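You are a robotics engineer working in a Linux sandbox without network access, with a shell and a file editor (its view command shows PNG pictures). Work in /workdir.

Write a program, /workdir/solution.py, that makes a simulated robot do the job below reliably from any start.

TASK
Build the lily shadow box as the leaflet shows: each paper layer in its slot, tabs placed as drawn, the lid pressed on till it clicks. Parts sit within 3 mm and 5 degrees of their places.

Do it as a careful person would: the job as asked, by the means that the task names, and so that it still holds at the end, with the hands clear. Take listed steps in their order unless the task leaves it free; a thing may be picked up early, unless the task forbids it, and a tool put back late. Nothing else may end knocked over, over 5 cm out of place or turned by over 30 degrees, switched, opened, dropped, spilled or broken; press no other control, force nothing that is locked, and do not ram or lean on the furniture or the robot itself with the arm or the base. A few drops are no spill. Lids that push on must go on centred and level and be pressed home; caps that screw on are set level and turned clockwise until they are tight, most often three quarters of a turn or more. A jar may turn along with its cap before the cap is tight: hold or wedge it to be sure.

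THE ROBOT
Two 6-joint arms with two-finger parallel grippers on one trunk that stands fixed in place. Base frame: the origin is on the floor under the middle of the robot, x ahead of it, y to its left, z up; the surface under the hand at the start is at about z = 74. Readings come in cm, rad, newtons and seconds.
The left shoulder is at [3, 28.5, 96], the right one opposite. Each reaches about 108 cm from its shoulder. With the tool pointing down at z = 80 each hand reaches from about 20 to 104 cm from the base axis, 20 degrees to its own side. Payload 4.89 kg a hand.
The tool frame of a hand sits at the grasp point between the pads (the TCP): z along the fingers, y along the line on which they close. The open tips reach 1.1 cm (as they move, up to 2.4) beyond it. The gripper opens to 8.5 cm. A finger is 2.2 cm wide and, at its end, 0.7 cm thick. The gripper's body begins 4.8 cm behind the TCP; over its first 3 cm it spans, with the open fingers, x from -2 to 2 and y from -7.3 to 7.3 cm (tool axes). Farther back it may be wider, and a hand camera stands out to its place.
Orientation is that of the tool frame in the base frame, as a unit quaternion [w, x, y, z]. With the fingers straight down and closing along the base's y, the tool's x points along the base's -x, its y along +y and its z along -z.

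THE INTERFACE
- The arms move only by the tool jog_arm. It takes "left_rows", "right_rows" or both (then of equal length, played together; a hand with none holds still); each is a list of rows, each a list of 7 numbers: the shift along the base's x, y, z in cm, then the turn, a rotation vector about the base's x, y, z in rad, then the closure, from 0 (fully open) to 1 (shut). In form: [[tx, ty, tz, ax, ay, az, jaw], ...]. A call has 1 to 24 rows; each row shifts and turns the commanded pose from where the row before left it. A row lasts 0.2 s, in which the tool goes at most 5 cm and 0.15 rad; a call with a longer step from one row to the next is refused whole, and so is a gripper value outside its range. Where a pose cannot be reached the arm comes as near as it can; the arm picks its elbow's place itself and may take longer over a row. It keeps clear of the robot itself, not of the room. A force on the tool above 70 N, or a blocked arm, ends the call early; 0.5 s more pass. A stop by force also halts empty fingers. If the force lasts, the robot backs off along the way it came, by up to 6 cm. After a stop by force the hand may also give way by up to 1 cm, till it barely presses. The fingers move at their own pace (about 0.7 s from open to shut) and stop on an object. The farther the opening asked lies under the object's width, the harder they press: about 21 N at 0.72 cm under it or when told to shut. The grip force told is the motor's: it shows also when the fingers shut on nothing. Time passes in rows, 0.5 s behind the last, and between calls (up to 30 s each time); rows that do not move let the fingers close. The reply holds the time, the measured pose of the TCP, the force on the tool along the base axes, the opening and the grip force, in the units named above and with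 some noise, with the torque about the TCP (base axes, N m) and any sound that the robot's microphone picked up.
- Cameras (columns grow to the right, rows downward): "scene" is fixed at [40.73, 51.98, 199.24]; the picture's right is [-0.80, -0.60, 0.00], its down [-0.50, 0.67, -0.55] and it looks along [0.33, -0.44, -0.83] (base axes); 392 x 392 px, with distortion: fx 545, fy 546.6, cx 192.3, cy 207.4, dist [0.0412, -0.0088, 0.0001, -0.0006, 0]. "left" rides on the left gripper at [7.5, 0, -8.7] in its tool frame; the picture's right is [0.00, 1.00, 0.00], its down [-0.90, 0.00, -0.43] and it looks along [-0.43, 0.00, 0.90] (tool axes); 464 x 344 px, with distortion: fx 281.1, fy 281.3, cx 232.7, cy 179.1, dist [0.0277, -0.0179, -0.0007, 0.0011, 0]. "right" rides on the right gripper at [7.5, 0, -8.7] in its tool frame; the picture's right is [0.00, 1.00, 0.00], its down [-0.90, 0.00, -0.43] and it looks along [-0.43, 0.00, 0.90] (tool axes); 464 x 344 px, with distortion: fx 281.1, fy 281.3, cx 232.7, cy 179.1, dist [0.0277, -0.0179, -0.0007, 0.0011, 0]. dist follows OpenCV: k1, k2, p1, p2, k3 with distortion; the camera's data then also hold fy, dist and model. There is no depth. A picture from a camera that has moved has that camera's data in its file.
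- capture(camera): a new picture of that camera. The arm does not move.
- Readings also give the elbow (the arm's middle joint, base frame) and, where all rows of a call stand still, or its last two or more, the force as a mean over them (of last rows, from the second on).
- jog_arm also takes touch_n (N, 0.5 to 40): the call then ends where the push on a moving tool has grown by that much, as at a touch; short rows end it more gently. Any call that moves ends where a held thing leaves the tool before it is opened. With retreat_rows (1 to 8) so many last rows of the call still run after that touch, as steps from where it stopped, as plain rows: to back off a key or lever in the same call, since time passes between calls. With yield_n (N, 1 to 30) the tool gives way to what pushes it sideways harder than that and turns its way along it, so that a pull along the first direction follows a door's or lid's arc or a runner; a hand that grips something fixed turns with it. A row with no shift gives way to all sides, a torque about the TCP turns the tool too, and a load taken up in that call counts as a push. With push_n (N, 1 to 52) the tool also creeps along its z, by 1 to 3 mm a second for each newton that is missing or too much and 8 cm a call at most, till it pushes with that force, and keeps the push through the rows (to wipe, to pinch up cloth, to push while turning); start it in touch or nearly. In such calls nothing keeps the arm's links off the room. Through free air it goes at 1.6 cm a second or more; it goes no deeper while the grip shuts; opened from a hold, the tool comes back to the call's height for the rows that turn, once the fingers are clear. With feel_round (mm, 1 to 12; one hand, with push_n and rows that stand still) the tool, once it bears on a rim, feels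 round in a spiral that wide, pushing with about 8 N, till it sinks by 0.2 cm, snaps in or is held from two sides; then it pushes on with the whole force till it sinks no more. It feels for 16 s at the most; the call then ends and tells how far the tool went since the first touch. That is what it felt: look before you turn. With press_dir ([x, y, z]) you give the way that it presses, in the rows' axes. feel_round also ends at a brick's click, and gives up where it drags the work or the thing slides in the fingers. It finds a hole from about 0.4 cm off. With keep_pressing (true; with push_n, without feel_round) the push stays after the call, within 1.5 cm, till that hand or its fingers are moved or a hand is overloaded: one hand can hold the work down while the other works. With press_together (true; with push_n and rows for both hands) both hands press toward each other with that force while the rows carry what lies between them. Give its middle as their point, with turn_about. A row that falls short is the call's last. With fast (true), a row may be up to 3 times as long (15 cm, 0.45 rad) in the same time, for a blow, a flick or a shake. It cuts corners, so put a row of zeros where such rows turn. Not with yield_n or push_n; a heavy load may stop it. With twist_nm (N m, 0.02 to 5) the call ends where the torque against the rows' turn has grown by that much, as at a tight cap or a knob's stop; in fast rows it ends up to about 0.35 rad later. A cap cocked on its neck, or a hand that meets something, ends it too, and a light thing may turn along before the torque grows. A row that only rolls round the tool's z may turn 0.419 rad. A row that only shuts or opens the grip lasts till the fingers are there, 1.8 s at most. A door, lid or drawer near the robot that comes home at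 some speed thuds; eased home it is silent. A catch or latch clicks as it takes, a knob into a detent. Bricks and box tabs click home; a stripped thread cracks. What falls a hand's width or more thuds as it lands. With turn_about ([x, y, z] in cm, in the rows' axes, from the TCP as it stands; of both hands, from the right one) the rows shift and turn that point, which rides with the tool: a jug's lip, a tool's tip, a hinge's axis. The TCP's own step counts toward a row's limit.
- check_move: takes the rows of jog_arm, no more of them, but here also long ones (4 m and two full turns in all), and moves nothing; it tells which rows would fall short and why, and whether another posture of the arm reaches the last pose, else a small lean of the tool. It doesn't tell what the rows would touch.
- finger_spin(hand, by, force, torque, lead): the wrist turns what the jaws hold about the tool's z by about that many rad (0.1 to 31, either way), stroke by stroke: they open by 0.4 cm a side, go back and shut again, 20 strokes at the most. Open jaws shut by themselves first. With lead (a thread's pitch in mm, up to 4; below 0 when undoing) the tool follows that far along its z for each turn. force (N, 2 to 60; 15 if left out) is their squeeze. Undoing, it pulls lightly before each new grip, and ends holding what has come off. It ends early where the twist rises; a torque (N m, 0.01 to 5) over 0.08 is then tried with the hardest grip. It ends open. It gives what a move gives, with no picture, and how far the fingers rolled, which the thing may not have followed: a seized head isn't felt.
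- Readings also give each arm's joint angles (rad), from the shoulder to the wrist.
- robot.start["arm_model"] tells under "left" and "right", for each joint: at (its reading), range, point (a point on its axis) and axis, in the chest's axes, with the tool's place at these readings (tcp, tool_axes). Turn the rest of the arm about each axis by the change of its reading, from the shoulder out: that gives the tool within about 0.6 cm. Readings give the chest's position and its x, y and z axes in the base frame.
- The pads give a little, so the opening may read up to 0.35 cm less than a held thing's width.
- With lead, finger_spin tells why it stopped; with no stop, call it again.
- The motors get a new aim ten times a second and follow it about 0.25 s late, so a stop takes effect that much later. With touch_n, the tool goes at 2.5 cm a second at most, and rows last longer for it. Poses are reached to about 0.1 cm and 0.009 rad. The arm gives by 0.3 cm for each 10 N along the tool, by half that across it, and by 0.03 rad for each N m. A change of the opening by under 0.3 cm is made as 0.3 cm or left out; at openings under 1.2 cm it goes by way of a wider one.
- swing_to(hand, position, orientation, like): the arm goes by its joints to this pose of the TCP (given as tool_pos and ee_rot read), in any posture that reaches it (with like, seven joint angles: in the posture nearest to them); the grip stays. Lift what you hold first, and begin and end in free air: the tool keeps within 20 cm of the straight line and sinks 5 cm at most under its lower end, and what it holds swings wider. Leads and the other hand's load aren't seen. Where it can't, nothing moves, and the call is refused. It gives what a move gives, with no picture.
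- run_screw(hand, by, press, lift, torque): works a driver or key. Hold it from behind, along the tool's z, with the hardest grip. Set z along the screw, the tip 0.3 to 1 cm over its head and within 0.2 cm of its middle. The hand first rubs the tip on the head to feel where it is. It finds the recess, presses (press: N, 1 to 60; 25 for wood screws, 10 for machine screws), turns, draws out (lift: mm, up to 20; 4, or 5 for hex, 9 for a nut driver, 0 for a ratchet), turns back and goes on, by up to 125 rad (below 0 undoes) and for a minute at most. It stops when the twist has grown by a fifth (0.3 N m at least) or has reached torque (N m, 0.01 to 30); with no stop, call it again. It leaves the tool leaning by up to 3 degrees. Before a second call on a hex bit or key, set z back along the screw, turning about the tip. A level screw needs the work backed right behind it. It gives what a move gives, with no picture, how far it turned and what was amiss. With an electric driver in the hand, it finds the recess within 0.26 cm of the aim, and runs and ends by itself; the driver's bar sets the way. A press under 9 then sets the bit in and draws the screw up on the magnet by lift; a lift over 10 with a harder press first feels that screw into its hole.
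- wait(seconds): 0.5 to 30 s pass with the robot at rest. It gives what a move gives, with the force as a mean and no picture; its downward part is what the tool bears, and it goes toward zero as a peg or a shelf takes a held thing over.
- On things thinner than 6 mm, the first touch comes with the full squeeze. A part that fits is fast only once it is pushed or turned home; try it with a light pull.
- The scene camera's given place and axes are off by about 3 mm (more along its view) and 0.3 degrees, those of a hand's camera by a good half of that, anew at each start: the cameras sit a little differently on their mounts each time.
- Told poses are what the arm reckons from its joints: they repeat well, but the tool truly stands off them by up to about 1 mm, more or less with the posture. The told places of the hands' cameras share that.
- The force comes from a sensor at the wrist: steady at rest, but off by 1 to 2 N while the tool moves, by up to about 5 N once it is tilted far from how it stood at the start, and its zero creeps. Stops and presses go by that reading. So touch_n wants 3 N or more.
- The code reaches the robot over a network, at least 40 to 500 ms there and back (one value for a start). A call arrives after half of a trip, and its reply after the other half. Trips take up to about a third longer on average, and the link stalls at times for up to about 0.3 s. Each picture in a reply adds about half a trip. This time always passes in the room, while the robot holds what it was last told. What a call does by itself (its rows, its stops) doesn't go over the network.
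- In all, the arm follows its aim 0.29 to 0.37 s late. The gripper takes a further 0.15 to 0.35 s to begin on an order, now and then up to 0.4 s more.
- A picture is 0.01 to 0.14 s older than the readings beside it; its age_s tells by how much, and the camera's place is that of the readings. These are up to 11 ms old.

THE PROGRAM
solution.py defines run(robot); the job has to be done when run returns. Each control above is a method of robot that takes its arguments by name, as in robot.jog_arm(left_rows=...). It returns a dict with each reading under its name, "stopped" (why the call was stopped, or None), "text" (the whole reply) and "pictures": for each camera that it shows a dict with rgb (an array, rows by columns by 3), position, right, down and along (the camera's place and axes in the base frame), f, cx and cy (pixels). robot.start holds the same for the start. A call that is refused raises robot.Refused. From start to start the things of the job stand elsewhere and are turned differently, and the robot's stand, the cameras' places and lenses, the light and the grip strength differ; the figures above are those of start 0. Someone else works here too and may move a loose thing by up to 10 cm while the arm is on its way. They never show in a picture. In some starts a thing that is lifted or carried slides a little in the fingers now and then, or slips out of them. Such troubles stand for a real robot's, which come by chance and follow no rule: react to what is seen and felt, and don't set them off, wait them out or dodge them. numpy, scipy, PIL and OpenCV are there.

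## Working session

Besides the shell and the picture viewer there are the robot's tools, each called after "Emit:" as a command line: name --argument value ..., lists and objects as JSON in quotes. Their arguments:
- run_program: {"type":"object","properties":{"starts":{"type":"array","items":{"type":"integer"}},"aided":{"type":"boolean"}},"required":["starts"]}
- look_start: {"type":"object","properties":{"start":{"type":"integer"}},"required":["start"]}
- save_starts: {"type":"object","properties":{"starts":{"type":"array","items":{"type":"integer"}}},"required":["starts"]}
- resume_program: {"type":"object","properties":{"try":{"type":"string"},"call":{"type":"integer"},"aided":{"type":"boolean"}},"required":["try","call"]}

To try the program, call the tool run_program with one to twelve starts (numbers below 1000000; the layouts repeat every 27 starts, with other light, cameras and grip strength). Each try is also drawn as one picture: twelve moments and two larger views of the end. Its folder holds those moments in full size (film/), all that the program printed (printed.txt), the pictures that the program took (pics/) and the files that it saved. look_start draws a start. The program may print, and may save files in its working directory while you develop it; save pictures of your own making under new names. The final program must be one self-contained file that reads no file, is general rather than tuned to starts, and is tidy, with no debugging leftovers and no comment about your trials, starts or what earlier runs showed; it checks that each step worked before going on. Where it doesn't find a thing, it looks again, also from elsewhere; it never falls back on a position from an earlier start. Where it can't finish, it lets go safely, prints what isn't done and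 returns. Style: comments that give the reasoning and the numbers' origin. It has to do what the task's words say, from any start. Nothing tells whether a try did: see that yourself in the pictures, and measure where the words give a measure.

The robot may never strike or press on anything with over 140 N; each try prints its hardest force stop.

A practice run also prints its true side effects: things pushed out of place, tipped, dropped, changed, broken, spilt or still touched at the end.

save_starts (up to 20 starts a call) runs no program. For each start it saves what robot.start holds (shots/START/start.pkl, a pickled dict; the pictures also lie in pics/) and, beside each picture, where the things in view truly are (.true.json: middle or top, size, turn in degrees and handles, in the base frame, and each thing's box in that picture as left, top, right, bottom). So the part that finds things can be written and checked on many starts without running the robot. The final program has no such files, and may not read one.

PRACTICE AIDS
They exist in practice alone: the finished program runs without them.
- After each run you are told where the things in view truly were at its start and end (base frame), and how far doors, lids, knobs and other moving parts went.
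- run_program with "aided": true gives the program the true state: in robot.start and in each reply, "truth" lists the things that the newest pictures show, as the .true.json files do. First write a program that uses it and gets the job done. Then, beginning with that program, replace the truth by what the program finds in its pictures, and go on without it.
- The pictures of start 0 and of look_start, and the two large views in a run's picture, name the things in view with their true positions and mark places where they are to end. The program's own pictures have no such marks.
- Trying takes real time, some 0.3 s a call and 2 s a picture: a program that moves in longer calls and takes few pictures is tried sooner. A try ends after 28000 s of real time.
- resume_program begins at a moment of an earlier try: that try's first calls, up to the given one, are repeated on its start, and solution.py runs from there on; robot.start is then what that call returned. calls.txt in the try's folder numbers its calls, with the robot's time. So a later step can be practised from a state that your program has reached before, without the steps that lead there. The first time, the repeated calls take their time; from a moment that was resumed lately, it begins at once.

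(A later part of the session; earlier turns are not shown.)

```bash
cd /workdir; cat src/40_arm.py src/45_grips.py
```

```text
# ----------------------------------------------------------------------------------------------
# The arms. Link lengths are those of robot.start["arm_model"]; the two arms mirror each other.
# ----------------------------------------------------------------------------------------------
SIDE = {"left": 1.0, "right": -1.0}
ARM_BASE, UPPER_ARM, FOREARM, WRIST_ASIDE, WRIST_LINK, TOOL_LENGTH = (6.0, 42.0, 96.0), 42.5, 39.2, 13.4, 10.0, 24.2
WRIST_RADIUS = 6.5
ROLL_LIMIT = 2.95       # the last joint ends at 3.05
FULL_OPEN = 8.5
CAMERA = frame((7.5, 0, -8.7), Y, (-0.43, 0, 0.90))     # a hand's camera in its tool frame
CLEAR_Z = 96.0          # an empty hand at this height passes 5 cm over the tabs

Posture = namedtuple("Posture", "spare roll joints")


class Trouble(Exception):
    """Something that keeps the job from going on."""


class Lost(Exception):
    """A thing has left the fingers, or it is no longer known how it lies in them."""


def posture(hand, T):
    """For tool poses, elbow up: the reach to spare (cm, below 0 if out of reach), the last joint's
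    angle, and where the three joints of the wrist are."""
    side, z = SIDE[hand], T[..., :3, 2]
    wrist = T[..., :3, 3] - TOOL_LENGTH * z
    wx, wy, wz = np.moveaxis(wrist - np.multiply(ARM_BASE, (1, side, 1)), -1, 0)
    out = np.sqrt(np.maximum(wx ** 2 + wy ** 2 - WRIST_ASIDE ** 2, 1e-6))
    heading = np.arctan2(wy, wx) + side * np.arctan2(WRIST_ASIDE, out)
    c, s = np.cos(heading), np.sin(heading)
    # The wrist's link is square to the tool and lies in the arm's plane.
    pitch = np.arctan2(z[..., 0] * c + z[..., 1] * s, -z[..., 2])
    link = np.stack([np.cos(pitch) * c, np.cos(pitch) * s, np.sin(pitch)], -1)
    span = np.hypot(out - WRIST_LINK * np.cos(pitch), wz - WRIST_LINK * np.sin(pitch))
    roll = -side * np.arctan2((link * T[..., :3, 1]).sum(-1), -(link * T[..., :3, 0]).sum(-1))
    inner = wrist - WRIST_LINK * link
    joints = np.stack([wrist, inner, inner + side * WRIST_ASIDE * np.stack([-s, c, 0 * c], -1)], -2)
    return Posture(UPPER_ARM + FOREARM - span, roll, joints)


def spare_reach(hand, T):
    """The reach to spare at tool poses; -99 where the wrist can't roll that far."""
    spare, roll, _ = posture(hand, np.asarray(T))
    return np.where(np.abs(roll) < ROLL_LIMIT, spare, -99)


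def raised(hand, T, height=0):
    """The pose at that height at least, drawn toward the shoulder as far as the reach needs."""
    T = shifted(T, max(height - T[2, 3], 0) * Z)
    inward = unit([*(np.multiply(ARM_BASE, (1, SIDE[hand], 1)) - T[:3, 3])[:2], 0])
    for _ in range(80):
        if posture(hand, T).spare < 0.3:
            T = shifted(T, 0.5 * inward)
    return T


def line(hand, start, goal, shift, turn):
    """Poses along a straight line, eased at both ends. The last joint is run from its angle at the
    start to that at the goal, so the wrist never tries to roll through its stop."""
    side, rolls = SIDE[hand], [posture(hand, T).roll for T in (start, goal)]
    bare = [T @ pose(turn=side * roll * Z) for T, roll in zip((start, goal), rolls)]
    way, swing = step(*bare)
    angle = np.linalg.norm(swing) + abs(rolls[1] - rolls[0])
    count = int(1.25 * max(np.linalg.norm(way) / shift, angle / turn)) + 1
    poses = []
    for t in np.linspace(0, 1, count + 1)[1:]:
        t = 0.5 * t + 0.5 * t * t * (3 - 2 * t)
        T = pose(turn=t * swing) @ bare[0] @ pose(turn=-side * (rolls[0] + t * (rolls[1] - rolls[0])) * Z)
        T[:3, 3] = start[:3, 3] + t * way
        poses.append(T)
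    return poses


def backed(T, by):
    """The tool's pose drawn back along its fingers."""
    return T @ pose((0, 0, -by))


def lean(T):
    """Angle between a tool and straight down."""
    return np.arccos(np.clip(-T[..., 2, 2], -1, 1))


def looking(eye, target):
    """Tool pose that puts the hand's camera at eye, looking at target, with the fingers above it."""
    return frame(eye, Y, np.subtract(target, eye)) @ inverse(CAMERA)


class Arm:
    def __init__(self, rig, name):
        self.rig, self.name, self.side = rig, name, SIDE[name]
        self.camera, self.closure = Camera(), 0.0
        self.load = self.grip = None        # the part that it carries, and how it holds that

    @property
    def T(self):
        w, x, y, z = self.rig.reply[self.name + "_ee_rot"]
        return pose(self.rig.reply[self.name + "_tool_pos"], Rotation.from_quat([x, y, z, w]).as_rotvec())

    @property
    def width(self):
        return self.rig.reply[self.name + "_grip_width"]

    @property
    def force(self):
        return np.array(self.rig.reply[self.name + "_contact_force"])

    @property
    def other(self):
        return next(arm for arm in self.rig.arms.values() if arm is not self)

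    @property
    def load_pose(self):
        return self.T @ inverse(self.grip.T)

    def look(self, goal=None, height=CLEAR_Z):
        """A picture from where the hand is, or from the goal."""
        if goal is not None:
            self.travel(raised(self.name, goal), height)
        picture = self.rig.robot.capture(camera=self.name)["pictures"][self.name]
        return View(picture, self.camera, [(arm.T, arm.width) for arm in self.rig.arms.values()])

    def jog(self, rows, **options):
        """Play rows of shift and turn; returns why they were stopped, or None."""
        rows = [[*map(float, row), self.closure] for row in rows]
        for first in range(0, len(rows), 24):
            stopped = self.rig.call("jog_arm", **{self.name + "_rows": rows[first:first + 24]}, **options)["stopped"]
            if stopped and "left the tool" in stopped and (self.load or self.other.load):
                raise Lost
            if stopped:
                return stopped
        return None

    def follow(self, poses, **options):
        """Go through the poses, one a row, and come to rest. Returns why the arm was stopped, or None."""
        poses = [self.T, *poses, poses[-1]]
        return self.jog([np.concatenate(step(a, b)) for a, b in zip(poses, poses[1:])], **options)

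    def move(self, *goals, shift=4.5, turn=0.14, **options):
        """Go in straight lines through the goals, by at most `shift` cm and `turn` rad a row."""
        poses = [self.T]
        for goal in goals:
            poses += line(self.name, poses[-1], goal, shift, turn)
        return self.follow(poses[1:], **options)

    def travel(self, goal, height=CLEAR_Z, **options):
        """Up to the height, across, and down to the goal. Returns why the arm was stopped, or None."""
        over = [raised(self.name, T, height) for T in (self.T, goal) if T[2, 3] < height - 0.2]
        return self.move(*over, goal, **options)

    def park(self):
        """Out of the other arm's way and the cameras' view. A load stays over the table."""
        goal = frame((72 if self.load else 52, 42 * self.side, 110), -X, -Z)
        if gap(self.T, goal)[0] > 1:
            self.travel(goal, 107 if self.load else CLEAR_Z)

    def set_opening(self, width):
        closure = float(np.clip(1 - width / FULL_OPEN, 0, 1))
        if closure != self.closure:
            self.closure = closure
            self.jog(np.zeros((1, 6)))
            self.jog(np.zeros((2, 6)))

    def grasp(self, part, grip):
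        """Feel the way to the grip and shut on the part; if that fails, back off again."""
        back, opening, goal = self.T, FULL_OPEN * (1 - self.closure), part.T @ grip.T
        for _ in range(2):      # the force sensor's noise can pass for a touch
            if gap(self.T, goal)[0] > 0.15:
                self.move(backed(goal, -0.1), shift=1, touch_n=6)
        if gap(self.T, goal)[0] < 0.4:
            self.set_opening(0)
            if abs(self.width - grip.thickness) < 0.15 + 0.05 * grip.thickness:
                return True
            self.set_opening(opening)
        self.move(back, shift=2)
        return False

    @property
    def dropped(self):
        return self.load is not None and self.width < 0.4 * self.grip.thickness

    def release(self, play=1.6, back=5):
        """Open by so much, and draw the fingers off what they held."""
        self.load = self.grip = None
        self.set_opening(self.width + play)
        self.move(raised(self.name, backed(self.T, back)), shift=2)


class Rig:
    """The robot with its latest readings."""

    def __init__(self, robot):
        self.robot, self.reply = robot, robot.start
        self.arms = {name: Arm(self, name) for name in SIDE}

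    def call(self, control, **arguments):
        self.reply = getattr(self.robot, control)(**arguments)
        return self.reply


# ----------------------------------------------------------------------------------------------
# Ways to hold things. A grip is the tool's pose in the frame of the thing, the thickness between
# the pads, its drawback as a cost, and whether the part can be built in with it.
# ----------------------------------------------------------------------------------------------
Grip = namedtuple("Grip", "T thickness drawback working", defaults=[False])
PAD_HALF = 1.1
PLAY = 1.8              # the fingers come to a grip this much wider than its thickness
STEEPEST = 1.0          # a tool that leans more brings the wrist down among the things on the table
RIM_RISE = BOX_HEIGHT - BOX_FLOOR       # a layer this far above home has its foot level with the rim


def edge_grips(point, along, inward, depth, thickness, drawback, tilts=(0,), working=False):
    """Grips over an edge. The tool comes in along `inward`, leaning to both sides along the edge by
    the tilts, till a corner of its pads is `depth` past the point. The camera is on either side."""
    grips = []
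    for tilt, sign in itertools.product(sorted({*tilts, *np.negative(tilts)}), (1, -1)):
        z = inward * np.cos(tilt) + along * np.sin(tilt)
        tip = point + (depth - PAD_HALF * abs(np.sin(tilt))) * inward
        T = frame(tip - tip_reach(thickness) * z, sign * along, z)
        grips.append(Grip(T, thickness, drawback + 3 * abs(tilt), working))
    return grips


def tab_grips(name, depth=1.3, drawback=0, tilts=(0,)):
    """By the tab's faces, the tips 0.5 cm over the frame, 0.3 cm aside to clear the tab that went in
    before. First comes the one with the camera on the tab's side, which sees down the layer's edge."""
    along = np.sign(TABS[name]) * X
    grips = edge_grips((TABS[name] - 0.3) * X, along, -Y, depth, LAYER_THICK, drawback, tilts, working=True)
    return [grip._replace(drawback=grip.drawback + (grip.T[:3, 0] @ along < 0)) for grip in grips]


def layer_grips(name):
    """By the tab; else by the faces round the rim or, as it lies flat, across the tab or a bar of the
    frame. That may be with the tips past the layer, on the table, or just over the thin picture."""
    grips = tab_grips(name, tilts=(0, 0.25)) + tab_grips(name, 0.8, 2)
    middle, half = (LAYER_HEIGHT + TAB_HEIGHT) / 2 * Y, (LAYER_HALF, (LAYER_HEIGHT - TAB_HEIGHT) / 2)
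    bars = [(np.array([TABS[name], -0.4, 0]), Y, 2 * TAB_HALF)]
    for a, b, n in sides(half, 0):
        for spot in np.linspace(a, b, 9)[1:-1] - middle:
            grips += edge_grips(spot, unit(b - a), -n, 1.6, LAYER_THICK, 2, (0, 0.45, 0.9))
            bars.append((spot - n * BAR / 2, unit(b - a), BAR))
    for (spot, along, width), face in itertools.product(bars, (Z, -Z)):
        for depth, drawback, tilts in ((0.9, 2.5, (0, 0.3, 0.6)), (0.37, 3, (0, 0.25)), (0.13, 12, (0,))):
            grips += edge_grips(spot + face * LAYER_THICK / 2, along, -face, depth, width, drawback, tilts)
    return grips


def lid_grips():
    """By the handle from above; else by the handle in other ways, by a wall, or across the body."""
    top, (length, width) = HANDLE_TOP * Z, HANDLE_HALF
    grips = edge_grips(top, X, -Z, 1.9, 2 * width, 0, working=True) + edge_grips(top, X, -Z, 1.9, 2 * width, 2, (0.4, 0.8))
    for side in (Y, -Y):
        grips += edge_grips(top - 0.7 * Z + width * side, Z, -side, 1.6, 2 * length, 3, (0, 0.4))
    for a, b, n in sides(LID_HALF, 0):
        for spot in np.linspace(a, b, 7)[2:-2]:
            grips += edge_grips(spot - n * LID_WALL / 2, unit(b - a), Z, 1.7, LID_WALL, 2, (0, 0.45, 0.9))
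            grips += edge_grips(spot + LID_HEIGHT / 2 * Z, unit(b - a), -n, 1.7, LID_HEIGHT, 3, (0, 0.45))
    return grips


def box_grips():
    """On a long wall, across its band. Off the middle the box hangs askew, and a leaning tool, which
    adds reach, is nearer to other things."""
    thick = BAND_HALF[1] - BOX_INNER[1]
    return [grip._replace(drawback=abs(x) + 3 * grip.drawback) for x in (0, 3, -3) for sign in (1, -1)
            for grip in edge_grips(np.array([x, sign * (BOX_INNER[1] + thick / 2), np.mean(BAND_Z)]),
                                   X, -Z, 2.0, thick, 0, (0, 0.3, 0.6))]


def rack_grips():
    """On the ends of the rails, from the side so that the hand clears the layers."""
    return [grip._replace(drawback=abs(place - 1.5)) for place in range(4) for x in (6, -6)
            for grip in edge_grips(np.array([x, in_rack(place)[1, 3], RAIL_TOP]), X, -Z, 1.15, 2 * RAIL_HALF[1], 0, [0.9])
            if grip.T[0, 2] * x < 0 < grip.T[2, 0]]


class Part(Body):
    """A layer or the lid, with its poses in the finished box and the grips that its shape leaves room for."""

    def __init__(self, name, shape, T, homes, grips):
        super().__init__(shape, T, ON_TABLE)
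        self.name, self.homes = name, homes
        self.grips = [grip for grip in grips if distance(reaching(grip), grip.T, shape.points) > 0]

    def __str__(self):
        return self.name + " layer" * (self.name in TABS)


def reaching(grip):
    """The space that a gripper sweeps as it comes to a grip and shuts, in its tool frame there."""
    solids = gripper_solids(grip.thickness + PLAY)
    solids[0, 0, 1], solids[1, 1, 1] = grip.thickness / 2 + 0.1, -grip.thickness / 2 - 0.1
    solids[:, 0, 2] -= 6
    return solids


def distances(solids, T, points):
    """How far the points are from cuboids given in the frame T, below 0 inside; those beyond 3 cm are left out."""
    low, high = np.moveaxis(np.asarray(solids, np.float32), 1, 0)
    points = apply(inverse(T), points).astype(np.float32)
    points = points[((points > low.min(axis=0) - 3) & (points < high.max(axis=0) + 3)).all(axis=1)]
    return np.max([np.maximum(low[:, k, None] - points[:, k], points[:, k] - high[:, k, None]) for k in range(3)], axis=0).min(axis=0)


def distance(solids, T, points):
    return distances(solids, T, points).min(initial=3)


def clearance(solids, T, points):
    """Least distance from cuboids given in the frame T to the points and to the table."""
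    return min(distance(solids, T, points), (np.asarray(solids) * T[2, :3]).min(axis=1).sum(axis=1).min() + T[2, 3] - TABLE_Z)


def arm_clearance(hand, solids, T, points):
    """The same for a gripper with its wrist."""
    joints = posture(hand, T).joints
    wrist = min(np.linalg.norm(points - joints[:, None], axis=2).min(), joints[:, 2].min() - TABLE_Z)
    return min(clearance(solids, T, points), wrist - WRIST_RADIUS)


@functools.cache
def gripper_skin(width):
    return skin(gripper_solids(width), 1.0)


def can_follow(first, second):
    """Whether a second hand can take its grip on a part while the first has one. Both must come
    from above, so they can't face each other."""
    return (first.T[:3, 2] @ second.T[:3, 2] > np.cos(2.1) and gap(first.T, second.T)[0] > 5
            and distance(reaching(second), second.T, apply(first.T, gripper_skin(first.thickness + PLAY))) > 1.5)


def detour(part, hand, grip, works):
    """The cost of the hand-overs, none, one or more, that lead from a grip to one that works."""
    if works(hand, grip):
        return 0
    other = next(name for name in SIDE if name != hand)
    return 3 if any(works(other, g) and can_follow(grip, g) for g in part.grips) else 7


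def plan_pick(part, hands, works, points, failed):
    """The hand and grip to pick up a part as it lies, keeping off the points and, if it can be, away
    from the tool poses that failed. works(hand, grip) tells whether no hand-over has to follow."""
    options = []
    poses = part.T @ np.array([grip.T for grip in part.grips])
    for hand in hands:
        spares = np.min([spare_reach(hand, T) for T in (poses, backed(poses, 6), shifted(poses, 3 * Z))], axis=0)
        for grip, T, spare in zip(part.grips, poses, spares):
            if spare > 0.5 and lean(T) < STEEPEST:
                again = sum(gap(T, old)[0] < 2.5 and gap(T, old)[1] < 0.4 for old in failed)
                cost = grip.drawback + 2 * lean(T) + 0.4 * max(6 - spare, 0) - 0.02 * SIDE[hand] * T[1, 3] + 5 * again
                options.append((cost, hand, grip, T))
    least, choice = np.inf, None
    for cost, hand, grip, T in sorted(options, key=lambda option: option[0]):
        solids = reaching(grip)
        if cost < least and clearance(solids, T, points) > -0.25:
            # The tips may just touch what the part lies on; all the rest needs room, also on its way down.
            solids[:2, 1, 2] -= 0.6
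            room = min(arm_clearance(hand, solids, U, points)
                       for U in [T, *(raised(hand, shifted(backed(T, 6), rise * Z)) for rise in (2, 5, 9, 14))])
            cost += 5 * max(1.2 - room, 0) + detour(part, hand, grip, works)
            if room > 0.1 and cost < least:
                least, choice = cost, (hand, grip)
    return choice


def plan_lift(hand, part, grip, points):
    """The first shift with a part that was just gripped, chosen so that it and the rise after it
    rub least on the points: out of a slot, or from under something."""
    start = part.T @ grip.T
    ways = [Z, *part.T[:3, :3].T, *-part.T[:3, :3].T, -start[:3, 2]]
    ways += [unit([np.cos(a), np.sin(a), rise]) for a in np.arange(8) * np.pi / 4 for rise in (0.3, 1)]
    top = start[2, 3] + max(points[:, 2].max() - part.points[:, 2].min(), 6)
    solids = gripper_solids(grip.thickness)
    points = points[np.linalg.norm(points[:, :2] - part.middle[:2], axis=1) < 22]
    options = []
    for way, length in itertools.product([way for way in ways if way[2] > 0.2], (2.5, 5)):
        first = shifted(start, length * way)
        if spare_reach(hand, first) > 0.3:
            rub, poses = 0, [start, first, raised(hand, first, top)]
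            for a, b, stride in zip(poses, poses[1:], (0.35, 0.8)):
                for T in np.linspace(a, b, int(gap(a, b)[0] / stride) + 2)[1:]:
                    near = [distances(part.shape.pieces, T @ inverse(grip.T), points), distances(solids, T, points)]
                    rub += stride * np.clip(0.25 - np.concatenate(near), 0, 0.5).sum()
            options.append((rub * (1.5 - 0.5 * way[2]) + 0.2 * length * (1.1 - way[2]), first))
    return min(options, key=lambda option: option[0])[1]


def plan_hand_over(giver, works, points, table):
    """Where to hold out the giver's load, and the other hand's grip on it. The two tools form a V
    over the back of the work place, with each wrist on its own side."""
    part, held, taker = giver.load, giver.grip, giver.other
    turns = np.tile(np.eye(4), (3000, 1, 1))
    turns[:, :3, :3] = Rotation.from_quat(np.random.default_rng(0).normal(size=(len(turns), 4))).as_matrix()
    places = np.concatenate([shifted(turns @ pose(-part.shape.middle), (x, 0, 101)) for x in table[0] + np.array([13, 20])])

    def cost(arm, poses):
        spare, roll, joints = posture(arm.name, poses)
        able = (spare > 2) & (np.abs(roll) < 2.7) & (lean(poses) < 1.15) & (arm.side * joints[:, 0, 1] > 12)
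        return np.where(able, 2 * lean(poses) ** 2 + 0.3 * np.maximum(6 - spare, 0) - 0.1 * poses[:, 0, 3], np.inf)

    costs = cost(giver, places @ held.T)
    places, costs = places[np.isfinite(costs)], costs[np.isfinite(costs)]
    grips = [g for g in part.grips if (g.working or g.drawback < 4 and g.thickness < BAR) and can_follow(held, g)]
    options = []
    for grip in grips:
        total = costs + np.maximum(*(cost(taker, backed(places @ grip.T, by)) for by in (0, 12)))
        total += grip.drawback + 2 * detour(part, taker.name, grip, works)
        options += [(total[k], places[k], grip) for k in np.argsort(total)[:5] if np.isfinite(total[k])]
    for _, T, grip in sorted(options, key=lambda option: option[0]):
        if all(arm_clearance(arm.name, reaching(g), T @ g.T, points) > 2 for arm, g in ((giver, held), (taker, grip))):
            return T, grip
    raise Lost
```

```bash
cd /workdir; cat src/50_plan.py; head -n 300 src/60_job.py
```

```text
# ----------------------------------------------------------------------------------------------
# Room on the table. A place is (x, y, yaw).
# ----------------------------------------------------------------------------------------------
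def on_table(places):
    x, y, yaw = np.moveaxis(np.asarray(places, float), -1, 0)
    c, s, o = np.cos(yaw), np.sin(yaw), np.zeros_like(yaw)
    return np.moveaxis(np.array([[c, -s, o, x], [s, c, o, y], [o, o, o + 1, o + TABLE_Z], [o, o, o, o + 1]]),
                       (0, 1), (-2, -1))


def place_of(T):
    return np.array([T[0, 3], T[1, 3], yaw_of(T)])


def extent(half, yaw):
    """Half the length and width of a rectangle that is turned by yaw."""
    c, s = np.abs(np.cos(yaw)), np.abs(np.sin(yaw))
    return half[0] * c + half[1] * s, half[0] * s + half[1] * c


def apart(places, half, other, other_half):
    """Gap between rectangles, along the axis that parts them best; below 0 where they overlap."""
    dx, dy, turn = np.moveaxis(places - other, -1, 0)
    gaps = []
    for yaw, own, far in ((places[..., 2], half, other_half), (other[2], other_half, half)):
        offsets = dx * np.cos(yaw) + dy * np.sin(yaw), dy * np.cos(yaw) - dx * np.sin(yaw)
        gaps += [np.abs(d) - a - b for d, a, b in zip(offsets, own, extent(far, turn))]
    return np.max(gaps, axis=0)


def room(places, half, obstacles, table):
    """Least gap of a footprint to the obstacles ([(place, half)]) and to the table's front and side edges."""
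    (front, right, left), (hx, hy) = table, extent(half, places[..., 2])
    edges = [places[..., 0] - hx - front, places[..., 1] - hy - right, left - places[..., 1] - hy]
    return np.min(edges + [apart(places, half, *obstacle) for obstacle in obstacles], axis=0)


def leg(a, b, count):
    """Places from a (left out) to b."""
    return a[..., None, :] + (b - a)[..., None, :] * np.linspace(0, 1, count + 1)[1:, None]


def fine_path(*places):
    """Places through the given ones, no more than 0.8 cm and 0.05 rad apart."""
    legs = [leg(a, b, int(max(np.hypot(*(b - a)[:2]) / 0.8, abs(b - a)[2] / 0.05)) + 1)
            for a, b in zip(places, places[1:])]
    return np.concatenate([[places[0]], *legs])


def out_of_rack(name, T, slant):
    """The tool's way with the layer at T out of the rack, in the rack's frame. The reach shrinks with
    height, so past the rail the way may slant to the front, by half the gap between the layers at most."""
    grip = T @ tab_grips(name)[0].T
    return [grip, shifted(grip, (0, 0, 2.2)), shifted(grip, (0, -slant * RACK_PITCH / 2, LAYER_HEIGHT + 1.5))]


def plan_slide(hands, grips, path, points):
    """The hand and grip that can follow the path farthest, and for how many of its places."""
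    options = []
    for hand, grip in itertools.product(hands, grips):
        poses = on_table(path) @ grip.T
        spare, roll, _ = posture(hand, poses)
        able = (spare > 0.7) & (np.abs(np.unwrap(roll)) < ROLL_LIMIT)
        count = np.append(able, False).argmin()
        if count > 1 and spare_reach(hand, backed(poses[0], 6)) > 0 and grip.T[2, 0] > -0.01:   # camera on top
            options.append((-count, grip.drawback - min(spare[:count].min(), 4), hand, grip))
    for count, _, hand, grip in sorted(options, key=lambda option: option[:2]):
        poses, solids = on_table(path[:-count]) @ grip.T, reaching(grip)[2:]
        if min(arm_clearance(hand, solids, T, points) for T in [*poses[::4], poses[-1]]) > 0.6:
            return hand, grip, -count
    raise Trouble("no hand can get hold of the box or a rack")


def plan_drag(start, reach, obstacles, table):
    """The shortest straight way for a rack to a place where reach(places) is ample."""
    goals = start + all_of(np.arange(-20, 0.1, 1), np.arange(-10, 10.1, 1), (-0.2, 0, 0.2))
    gaps = room(leg(start, goals, 8), RACK_HALF, obstacles, table)
    able = (reach(goals) > 2) & (gaps.min(axis=1) > min(1, room(start, RACK_HALF, obstacles, table) - 0.1))
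    cost = np.linalg.norm((goals - start) * (1, 1, 30), axis=1) + 2 * np.maximum(2.5 - gaps, 0).mean(axis=1)
    if not able.any():
        raise Trouble("there is no room to pull the rack within reach")
    return fine_path(start, goals[able][cost[able].argmin()])


def plan_box(start, reach, obstacles, table):
    """A way for the box to a place where reach(places) is ample. That is as far from the table's edge
    as may be, and square to the robot: there the layers' tight fit across the box rests on joints
    that stand still while they go in."""
    skews = np.radians([-30, -15, 0, 15, 30])
    goals = all_of(table[0] + np.arange(7, 26), np.arange(-26, 27, 2), [*(skews - np.pi / 2), *(skews + np.pi / 2)])
    goals[:, 2] = start[2] + wrap(goals[:, 2] - start[2])
    spare, gaps = reach(goals), room(goals, BAND_HALF, obstacles, table)
    worth = (np.minimum(spare, 3) + np.minimum(gaps, 4) + 0.2 * goals[:, 0] - 5 * np.abs(np.cos(goals[:, 2]))
             - np.linalg.norm((goals - start) * (0.05, 0.05, 0.5), axis=1))
    worth[(spare < 2) | (gaps < 1.5)] = -np.inf
    # The leaflet stands behind, so the box never swings farther back than it stood.
    back = max(start[0] + extent(BAND_HALF, start[2])[0] + 0.2, WORK_DEPTH)
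    least = min(0.8, room(start, BAND_HALF, obstacles, table) - 0.1)
    for goal in goals[np.argsort(-worth)[:min(np.isfinite(worth).sum(), 40)]]:
        vias = all_of(np.linspace(start[0], goal[0], 5), (start[1] + goal[1]) / 2 + np.arange(-14, 15, 2),
                          np.linspace(start[2], goal[2], 5))
        paths = np.concatenate([leg(start, vias, 12), leg(vias, goal, 12)], axis=1)
        gaps = room(paths, BAND_HALF, obstacles, table)
        able = (gaps > least).all(axis=1) & (paths[..., 0] + extent(BAND_HALF, paths[..., 2])[0] < back).all(axis=1)
        length = sum(np.linalg.norm((vias - end) * (1, 1, 8), axis=1) for end in (start, goal))
        cost = 0.1 * length + (np.maximum(3 - gaps, 0) ** 2).mean(axis=1)
        if able.any():
            return fine_path(start, vias[able][cost[able].argmin()], goal)
    raise Trouble("there is no way for the box to a place that both hands reach")


def plan_set_down(hand, grip, start, half, standing, zones, table):
    """A free place for a part that the hand holds, away from the zones and the table's edges, and
    if it can be with nothing standing in the way there."""
    goals = all_of(table[0] + np.arange(6, 29, 2), np.arange(-54, 55, 2), np.radians(np.arange(0, 360, 30)))
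    goals[:, 2] = start[2] + wrap(goals[:, 2] - start[2])
    gaps = room(goals, half, standing + zones, table)
    spare = spare_reach(hand, on_table(goals) @ shifted(grip, 3 * Z))
    blocked = room(leg(start, goals, 10), half, standing, (0, -99, 99)).min(axis=1) < 1.5
    cost = np.linalg.norm((goals - start) * (1, 1, 3), axis=1) + 20 * blocked
    cost += 10 * np.maximum(5 - gaps, 0) + 5 * np.maximum(4 - spare, 0) + 1e3 * ((gaps < 1.5) | (spare < 0.5))
    return goals[cost.argmin()]


# ----------------------------------------------------------------------------------------------
# The job.
# ----------------------------------------------------------------------------------------------
SEATS = [pose(BAND_Z[1] * Z, turn * Z) for turn in (0, np.pi)]      # the lid on the box, either way round


class Rack(Body):
    def __init__(self, T):
        super().__init__(rack_shape(range(4)), T, ON_TABLE)
        self.layers = {}                # name: the layer's pose in the rack's frame
        self.pulled = np.zeros(3)       # how far the robot has moved it

    @property
    def hand(self):
        return "left" if self.T[1, 3] > 0 else "right"

    def contents(self):
        return [Body(LAYERS[name], self.T @ T, IN_RACK) for name, T in self.layers.items()]

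    def reach(self, places, names, slant=1):
        """The reach to spare in lifting these layers out, with the rack at the places."""
        ways = np.array([T for name in names for T in out_of_rack(name, self.layers[name], slant)])
        return spare_reach(self.hand, on_table(places)[..., None, :, :] @ ways).min(axis=-1)


class Job:
    def __init__(self, robot):
        self.rig = Rig(robot)
        self.arms = self.rig.arms
        self.box = self.lid = self.table = None
        self.layer = None               # the one that is out of its rack and not yet home
        self.racks, self.built, self.closed = [], [], False

    # ---- what stands where -------------------------------------------------------------------

    def free_arms(self):
        return {name: arm for name, arm in self.arms.items() if not arm.load}

    def bodies(self, but=None):
        """All that is on the table, without one thing and what it holds."""
        held = [arm.load for arm in self.arms.values()]
        bodies = [part for part in (self.lid, self.layer) if part and part is not but and part not in held]
        if but is not self.box:
            bodies += [self.box, *self.layers_in_box()]
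        return bodies + [body for rack in self.racks if rack is not but for body in (rack, *rack.contents())]

    def points(self, but=None):
        return np.concatenate([body.points for body in self.bodies(but)])

    def layers_in_box(self):
        return [Body(LAYERS[name], self.box.T @ in_box(name)) for name in self.built]

    def footprints(self, *things):
        return [(place_of(thing.T), RACK_HALF if thing in self.racks else BAND_HALF) for thing in things]

    def overview(self, higher=0):
        """Pictures of the whole table, two by each free hand."""
        views = []
        for arm in self.free_arms().values():
            arm.other.park()
            arm.set_opening(FULL_OPEN)
            for eye, target in (((58, 30, 120), (79, 28, TABLE_Z)), ((62, 8, 118), (86, 6, TABLE_Z))):
                eye = np.add(eye, (higher, -higher, higher))
                views.append(arm.look(looking(eye * (1, arm.side, 1), np.multiply(target, (1, arm.side, 1)))))
            arm.park()
        return views

    def look_round(self, point):
        """Four close pictures of a point, by the nearer free hand."""
        arm = max(self.free_arms().values(), key=lambda arm: arm.side * point[1])
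        arm.other.park()
        eyes = point + [(-17, 0, 24), (-2, 17 * arm.side, 25), (9, 0, 28), (-2, -17 * arm.side, 25)]
        return [arm.look(looking(eye, point), max(CLEAR_Z, point[2] + 16)) for eye in eyes]

    def survey(self):
        """Find everything, from further viewpoints if need be."""
        for arm in self.arms.values():
            arm.camera.mount = Guess(np.eye(4), MOUNT)
        views = []
        for higher in (0, 6, -5):
            views += self.overview(higher)
            if self.find_all(views):
                self.table = table_edges(views)
                log('table',self.table)
                for arm in self.arms.values():
                    arm.camera.mount = Guess(arm.camera.mount.T)
                return
        raise Trouble("the box, the lid and two racks with eight layers are not all to be seen")

    def find_all(self, views):
        area = pose((80, 0, TABLE_Z)), (22, 54), np.radians(np.arange(-180, 0, 5))
        self.box = Body(box_shape(), search(box_shape(), views, *area)[0][1], ON_TABLE)
        self.lid = Part("lid", lid_shape(), search(lid_shape(), views, *area)[0][1], SEATS, lid_grips())
        self.racks = [Rack(T) for _, T in search(rack_shape(range(4)), views, *area, count=2, apart=14)]
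        # Share the colours out among the places in the racks. The layers of a rack all face one way.
        slots = list(itertools.product(self.racks, range(4)))
        scores = np.array([[[search(LAYERS[name], views, rack.T @ in_rack(place) @ facing, (0.5, 0.5), [0])[0][0]
                             for facing in FACINGS] for name in TABS] for rack, place in slots])
        colours = linear_sum_assignment(-scores.max(axis=2))[1]
        scores = scores[range(8), colours].reshape(2, 4, 2)
        for (rack, place), colour in zip(slots, colours):
            facing = FACINGS[scores[self.racks.index(rack)].sum(axis=0).argmax()]
            rack.layers[list(TABS)[colour]] = in_rack(place) @ facing
        layers = [layer for rack in self.racks for layer in rack.contents()]
        fit(views, [self.box, self.lid, *self.racks], layers)
        self.face_window(views)
        return scores.max(axis=2).min() > 0.05 and all(b.support > FOUND for b in (self.box, self.lid, *self.racks))

    def face_window(self, views):
        """The box looks alike from both ends, but for the window."""
        vote = window_in_front(views, self.box, self.bodies(but=self.box))
        log('window vote',vote)
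        if vote < 0:
            self.box.place(self.box.T @ pose(turn=np.pi * Z), ON_TABLE)

    def find_again(self, thing, views):
        """Fit a thing where it last stood, else look for it as far off as someone may have put it."""
        last = on_table(place_of(thing.T))
        if thing in self.racks:
            thing.shape = rack_shape([round(T[1, 3] / RACK_PITCH + 1.5) for T in thing.layers.values()])

        def guesses():
            yield last
            for _, T in search(thing.shape, views, last, (13, 13), np.radians(np.arange(-80, 81, 5)), count=3):
                yield T

        for T in guesses():
            thing.place(T, ON_TABLE)
            held = thing.contents() if thing in self.racks else self.layers_in_box() if thing is self.box else []
            fit(views, [thing], held + self.bodies(but=thing))
            log('  find',self.nm(thing),place_of(thing.T),'moved %.2f'%gap(last,thing.T)[0],'sup %.2f seen %.0f'%(thing.support,thing.seen),self.err(thing))
            if thing.support > FOUND and thing.seen > 100:
                return True
        thing.place(last, ON_TABLE)
        return False

    def locate(self, thing, arm):
        """Look at box or rack from where the hand is, else from above, else from all round.
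        Returns whether it stands within 1 cm of where it was thought to."""
        last = thing.T
        if self.find_again(thing, [arm.look()]):
            return gap(last, thing.T)[0] < 1 and gap(last, thing.T)[1] < 0.1
        above = looking(last[:3, 3] + (-16, 4 * arm.side, 42), last[:3, 3])
        if not (self.find_again(thing, [arm.look(above)]) or self.find_again(thing, self.overview())):
            raise Trouble("the box or a rack is no longer to be seen")
        return False

    def find_in_slot(self, layer, views):
        """Whether the layer stands in one of the free slots, either way round; if so, it is placed there."""
        scenery = [self.box, *self.layers_in_box()]
        poses = [self.box.T @ in_box(name) @ facing for name in TABS if name not in self.built for facing in FACINGS]
        scores = [tab_shows(layer.name, T, views, scenery) for T in poses]
        log('  in slot?',layer.name,np.argmax(scores),'%.2f'%max(scores),self.off(layer,poses[np.argmax(scores)]))
        if max(scores) > TAB_SHOWS:
            layer.place(poses[np.argmax(scores)])
        return max(scores) > TAB_SHOWS

    def fit_fallen(self, part, views, middle, half):
        """Fit a part that may lie anyhow. Returns whether it was found."""
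        if part is self.layer and self.find_in_slot(part, views):
            return True
        scenery = self.bodies(but=part)
        solid = np.concatenate([body.points for body in scenery])
        options = []
        whites = [body for body in (self.box, self.lid) if body is not part]
        guesses = [part.T, *(self.box.T @ T for T in part.homes)]
        for score, T in search_space(part.shape, views, middle, half, scenery, whites, guesses):
            body = Body(part.shape, T, ANYHOW, T @ pose(part.shape.middle))
            fit(views, [body], scenery)
            # Nothing lies in the table, in another thing or in the box beside the slots, or hangs in the air.
            overlap = (distances(part.shape.pieces, body.T, solid) < -0.12).sum()
            possible = (overlap < 60 and -0.5 < clearance(part.shape.pieces, body.T, solid) < 0.7
                        and distance([cuboid(BOX_INNER, (0, BOX_HEIGHT))], self.box.T, [body.middle]) > 0)
            log('     cand %.2f sup %.2f seen %.0f overlap %d'%(score,body.support,body.seen,overlap),possible,self.off(part,body.T))
            options.append(((score + body.support) * (possible and body.seen > 60 and score > 0.02), body))
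        worth, body = max(options, key=lambda option: option[0])
        log('  fallen',part.name,'%.2f sup %.2f'%(worth,body.support),body.middle,self.off(part,body.T))
        if worth > 0 and body.support > FOUND:
            part.place(shifted(body.T, max(TABLE_Z - body.points[:, 2].min(), 0) * Z))
        return worth > 0 and body.support > FOUND

    def find_fallen(self, part):
        """Look for a part near where it last was, then all over the table; first from afar, then closely."""
        area = part.middle[:2], (26, 26)
        part.place(shifted(part.T, (TABLE_Z + 3 - part.middle[2]) * Z))
        views = []
        for higher in (0, 6, -5):
            views += self.overview(higher)
            for thing in (self.box, *self.racks):
                self.find_again(thing, views)
            self.fit_fallen(part, views, *area)
            looked_at = part.middle
            views += self.look_round(looked_at)
            if self.fit_fallen(part, views, *area) and (np.linalg.norm(part.middle - looked_at) < 8 or higher):
                return
            area = (self.table[0] + 24, 0), (28, 64)
        raise Trouble(f"the {part} is nowhere to be seen")

    def confirm(self, part, views):
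        """Whether a part is where it is thought to be; its pose is refined by the views."""
        part.place(part.T, NEARLY, part.T @ pose(part.shape.middle))
        fit(views, [part], self.bodies(but=part), reaches=(5, 4, 3, 2, 1.5, 1.5))
        log('  confirm',part.name,'%.2f %.0f'%(part.support,part.seen),part.change,self.off(part,part.T))
        return part.support > FOUND - 0.1

    def sight(self, arm, *others):
        """Fit the arm's load, and other things, in the pictures of both hands, and take the grip as it
        now is. The load may have swung between the pads, so several angles are tried."""
        views, part, fits = [arm.look(), arm.other.look()], arm.load, []
        if arm.dropped:
            raise Lost
        places = [on_table(place_of(thing.T)) for thing in others]
        scenery = [body for body in self.bodies() if body not in others]
        for swing in (0, 0.12, -0.12, 0.25, -0.25, 0.4, -0.4):
            part.place(arm.T @ pose(turn=swing * Y) @ inverse(arm.grip.T), IN_HAND if arm.grip.working else ANYHOW, arm.T)
            for thing, T in zip(others, places):
                thing.place(T, ON_TABLE)
            fit(views, [part, *others], scenery)
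            fits.append((part.support, part.T))
            log('  sight',part.name,swing,'%.2f'%part.support,['%.2f'%t.support for t in others],part.change,self.off(part,part.T))
            if part.support > 0.75:
                break
        support, T = max(fits, key=lambda option: option[0])
        if support < FOUND:
            raise Lost
        part.place(T)
        arm.grip = arm.grip._replace(T=inverse(T) @ arm.T)

    # ---- carrying layers and the lid, and getting them back when they have fallen ------------

    def go(self, arm, goal, margin=1.5):
        """Up, across and down to the goal, at the least height at which hand and load clear all else."""
        if arm.dropped:
            raise Lost
        other, solids = arm.other, gripper_solids(arm.width)
        points = [self.points(), apply(other.T, gripper_skin(round(other.width)))]
        points = np.concatenate(points + ([apply(other.load_pose, other.load.shape.points)] if other.load else []))

        def clear(T):
            return (arm_clearance(arm.name, solids, T, points) > margin
                    and (not arm.load or clearance(arm.load.shape.solids, T @ inverse(arm.grip.T), points) > margin))

        for height in np.arange(min(arm.T[2, 3], goal[2, 3]) if arm.load else CLEAR_Z, 116, 0.7):
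            over = [raised(arm.name, T, height) for T in (arm.T, goal)]
            if all(map(clear, line(arm.name, *over, 1.5, 0.1))):
                break
        else:
            log('  go: no clear height'); over = [raised(arm.name, T, 108) for T in (arm.T, goal)]
        arm.move(*over, goal, shift=3)

    def pick_up(self, part, works):
        """Returns the arm that has got hold of the part, as it lies, and has eased it free."""
        failed = []
        for _ in range(6):
            choice = plan_pick(part, self.free_arms(), works, self.points(but=part), failed)
            if choice:
                arm, grip = self.arms[choice[0]], choice[1]
                log('  pick',part.name,arm.name,'thick',grip.thickness,'drawback %.1f'%grip.drawback,grip.T[:3,3],'lean %.2f'%lean(part.T@grip.T))
                failed.append(part.T @ grip.T)
                arm.other.park()
                arm.set_opening(grip.thickness + PLAY)
                self.go(arm, backed(part.T @ grip.T, 6))
                if self.confirm(part, [arm.look()]) and arm.grasp(part, grip):
                    arm.load, arm.grip = part, grip
                    free = plan_lift(arm.name, part, grip, self.points())
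                    log('  lift',free[:3,3]-arm.T[:3,3],arm.width)
                    arm.move(free, shift=0.8, touch_n=12)
                    if gap(arm.T, free)[0] < 0.5:
                        return arm
                    arm.release()
                log('  PICK FAILED',arm.width)
                arm.move(raised(arm.name, arm.T, CLEAR_Z + 6))
            else: log('  NO GRIP')
            self.find_fallen(part)
        raise Trouble(f"the {part} can't be picked up")

    def hand_over(self, giver, works):
        part, taker = giver.load, giver.other
        T, grip = plan_hand_over(giver, works, self.points(), self.table)
        log('  hand over',apply(T,part.shape.middle),'lean %.2f %.2f'%(lean(T@giver.grip.T),lean(T@grip.T)),'to',grip.thickness,'%.1f'%grip.drawback,grip.working)
        taker.park()
        self.go(giver, T @ giver.grip.T)
        taker.set_opening(grip.thickness + PLAY + 0.6)
        self.go(taker, backed(T @ grip.T, 12))
        self.sight(giver)
        taker.move(backed(part.T @ grip.T, 4), shift=2, touch_n=10)
        self.sight(giver)
        if not taker.grasp(part, grip):
            log('  HAND OVER FAILED',taker.width)
            raise Lost
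        taker.load, taker.grip = part, grip
        giver.release(back=12)
        giver.park()
        return taker

    def fetch(self, part, rise=None):
        """Get a part that lies anyhow into a working grip; with a rise, into one that reaches so far over
        its home. Returns the arm."""

        def works(hand, grip):
```

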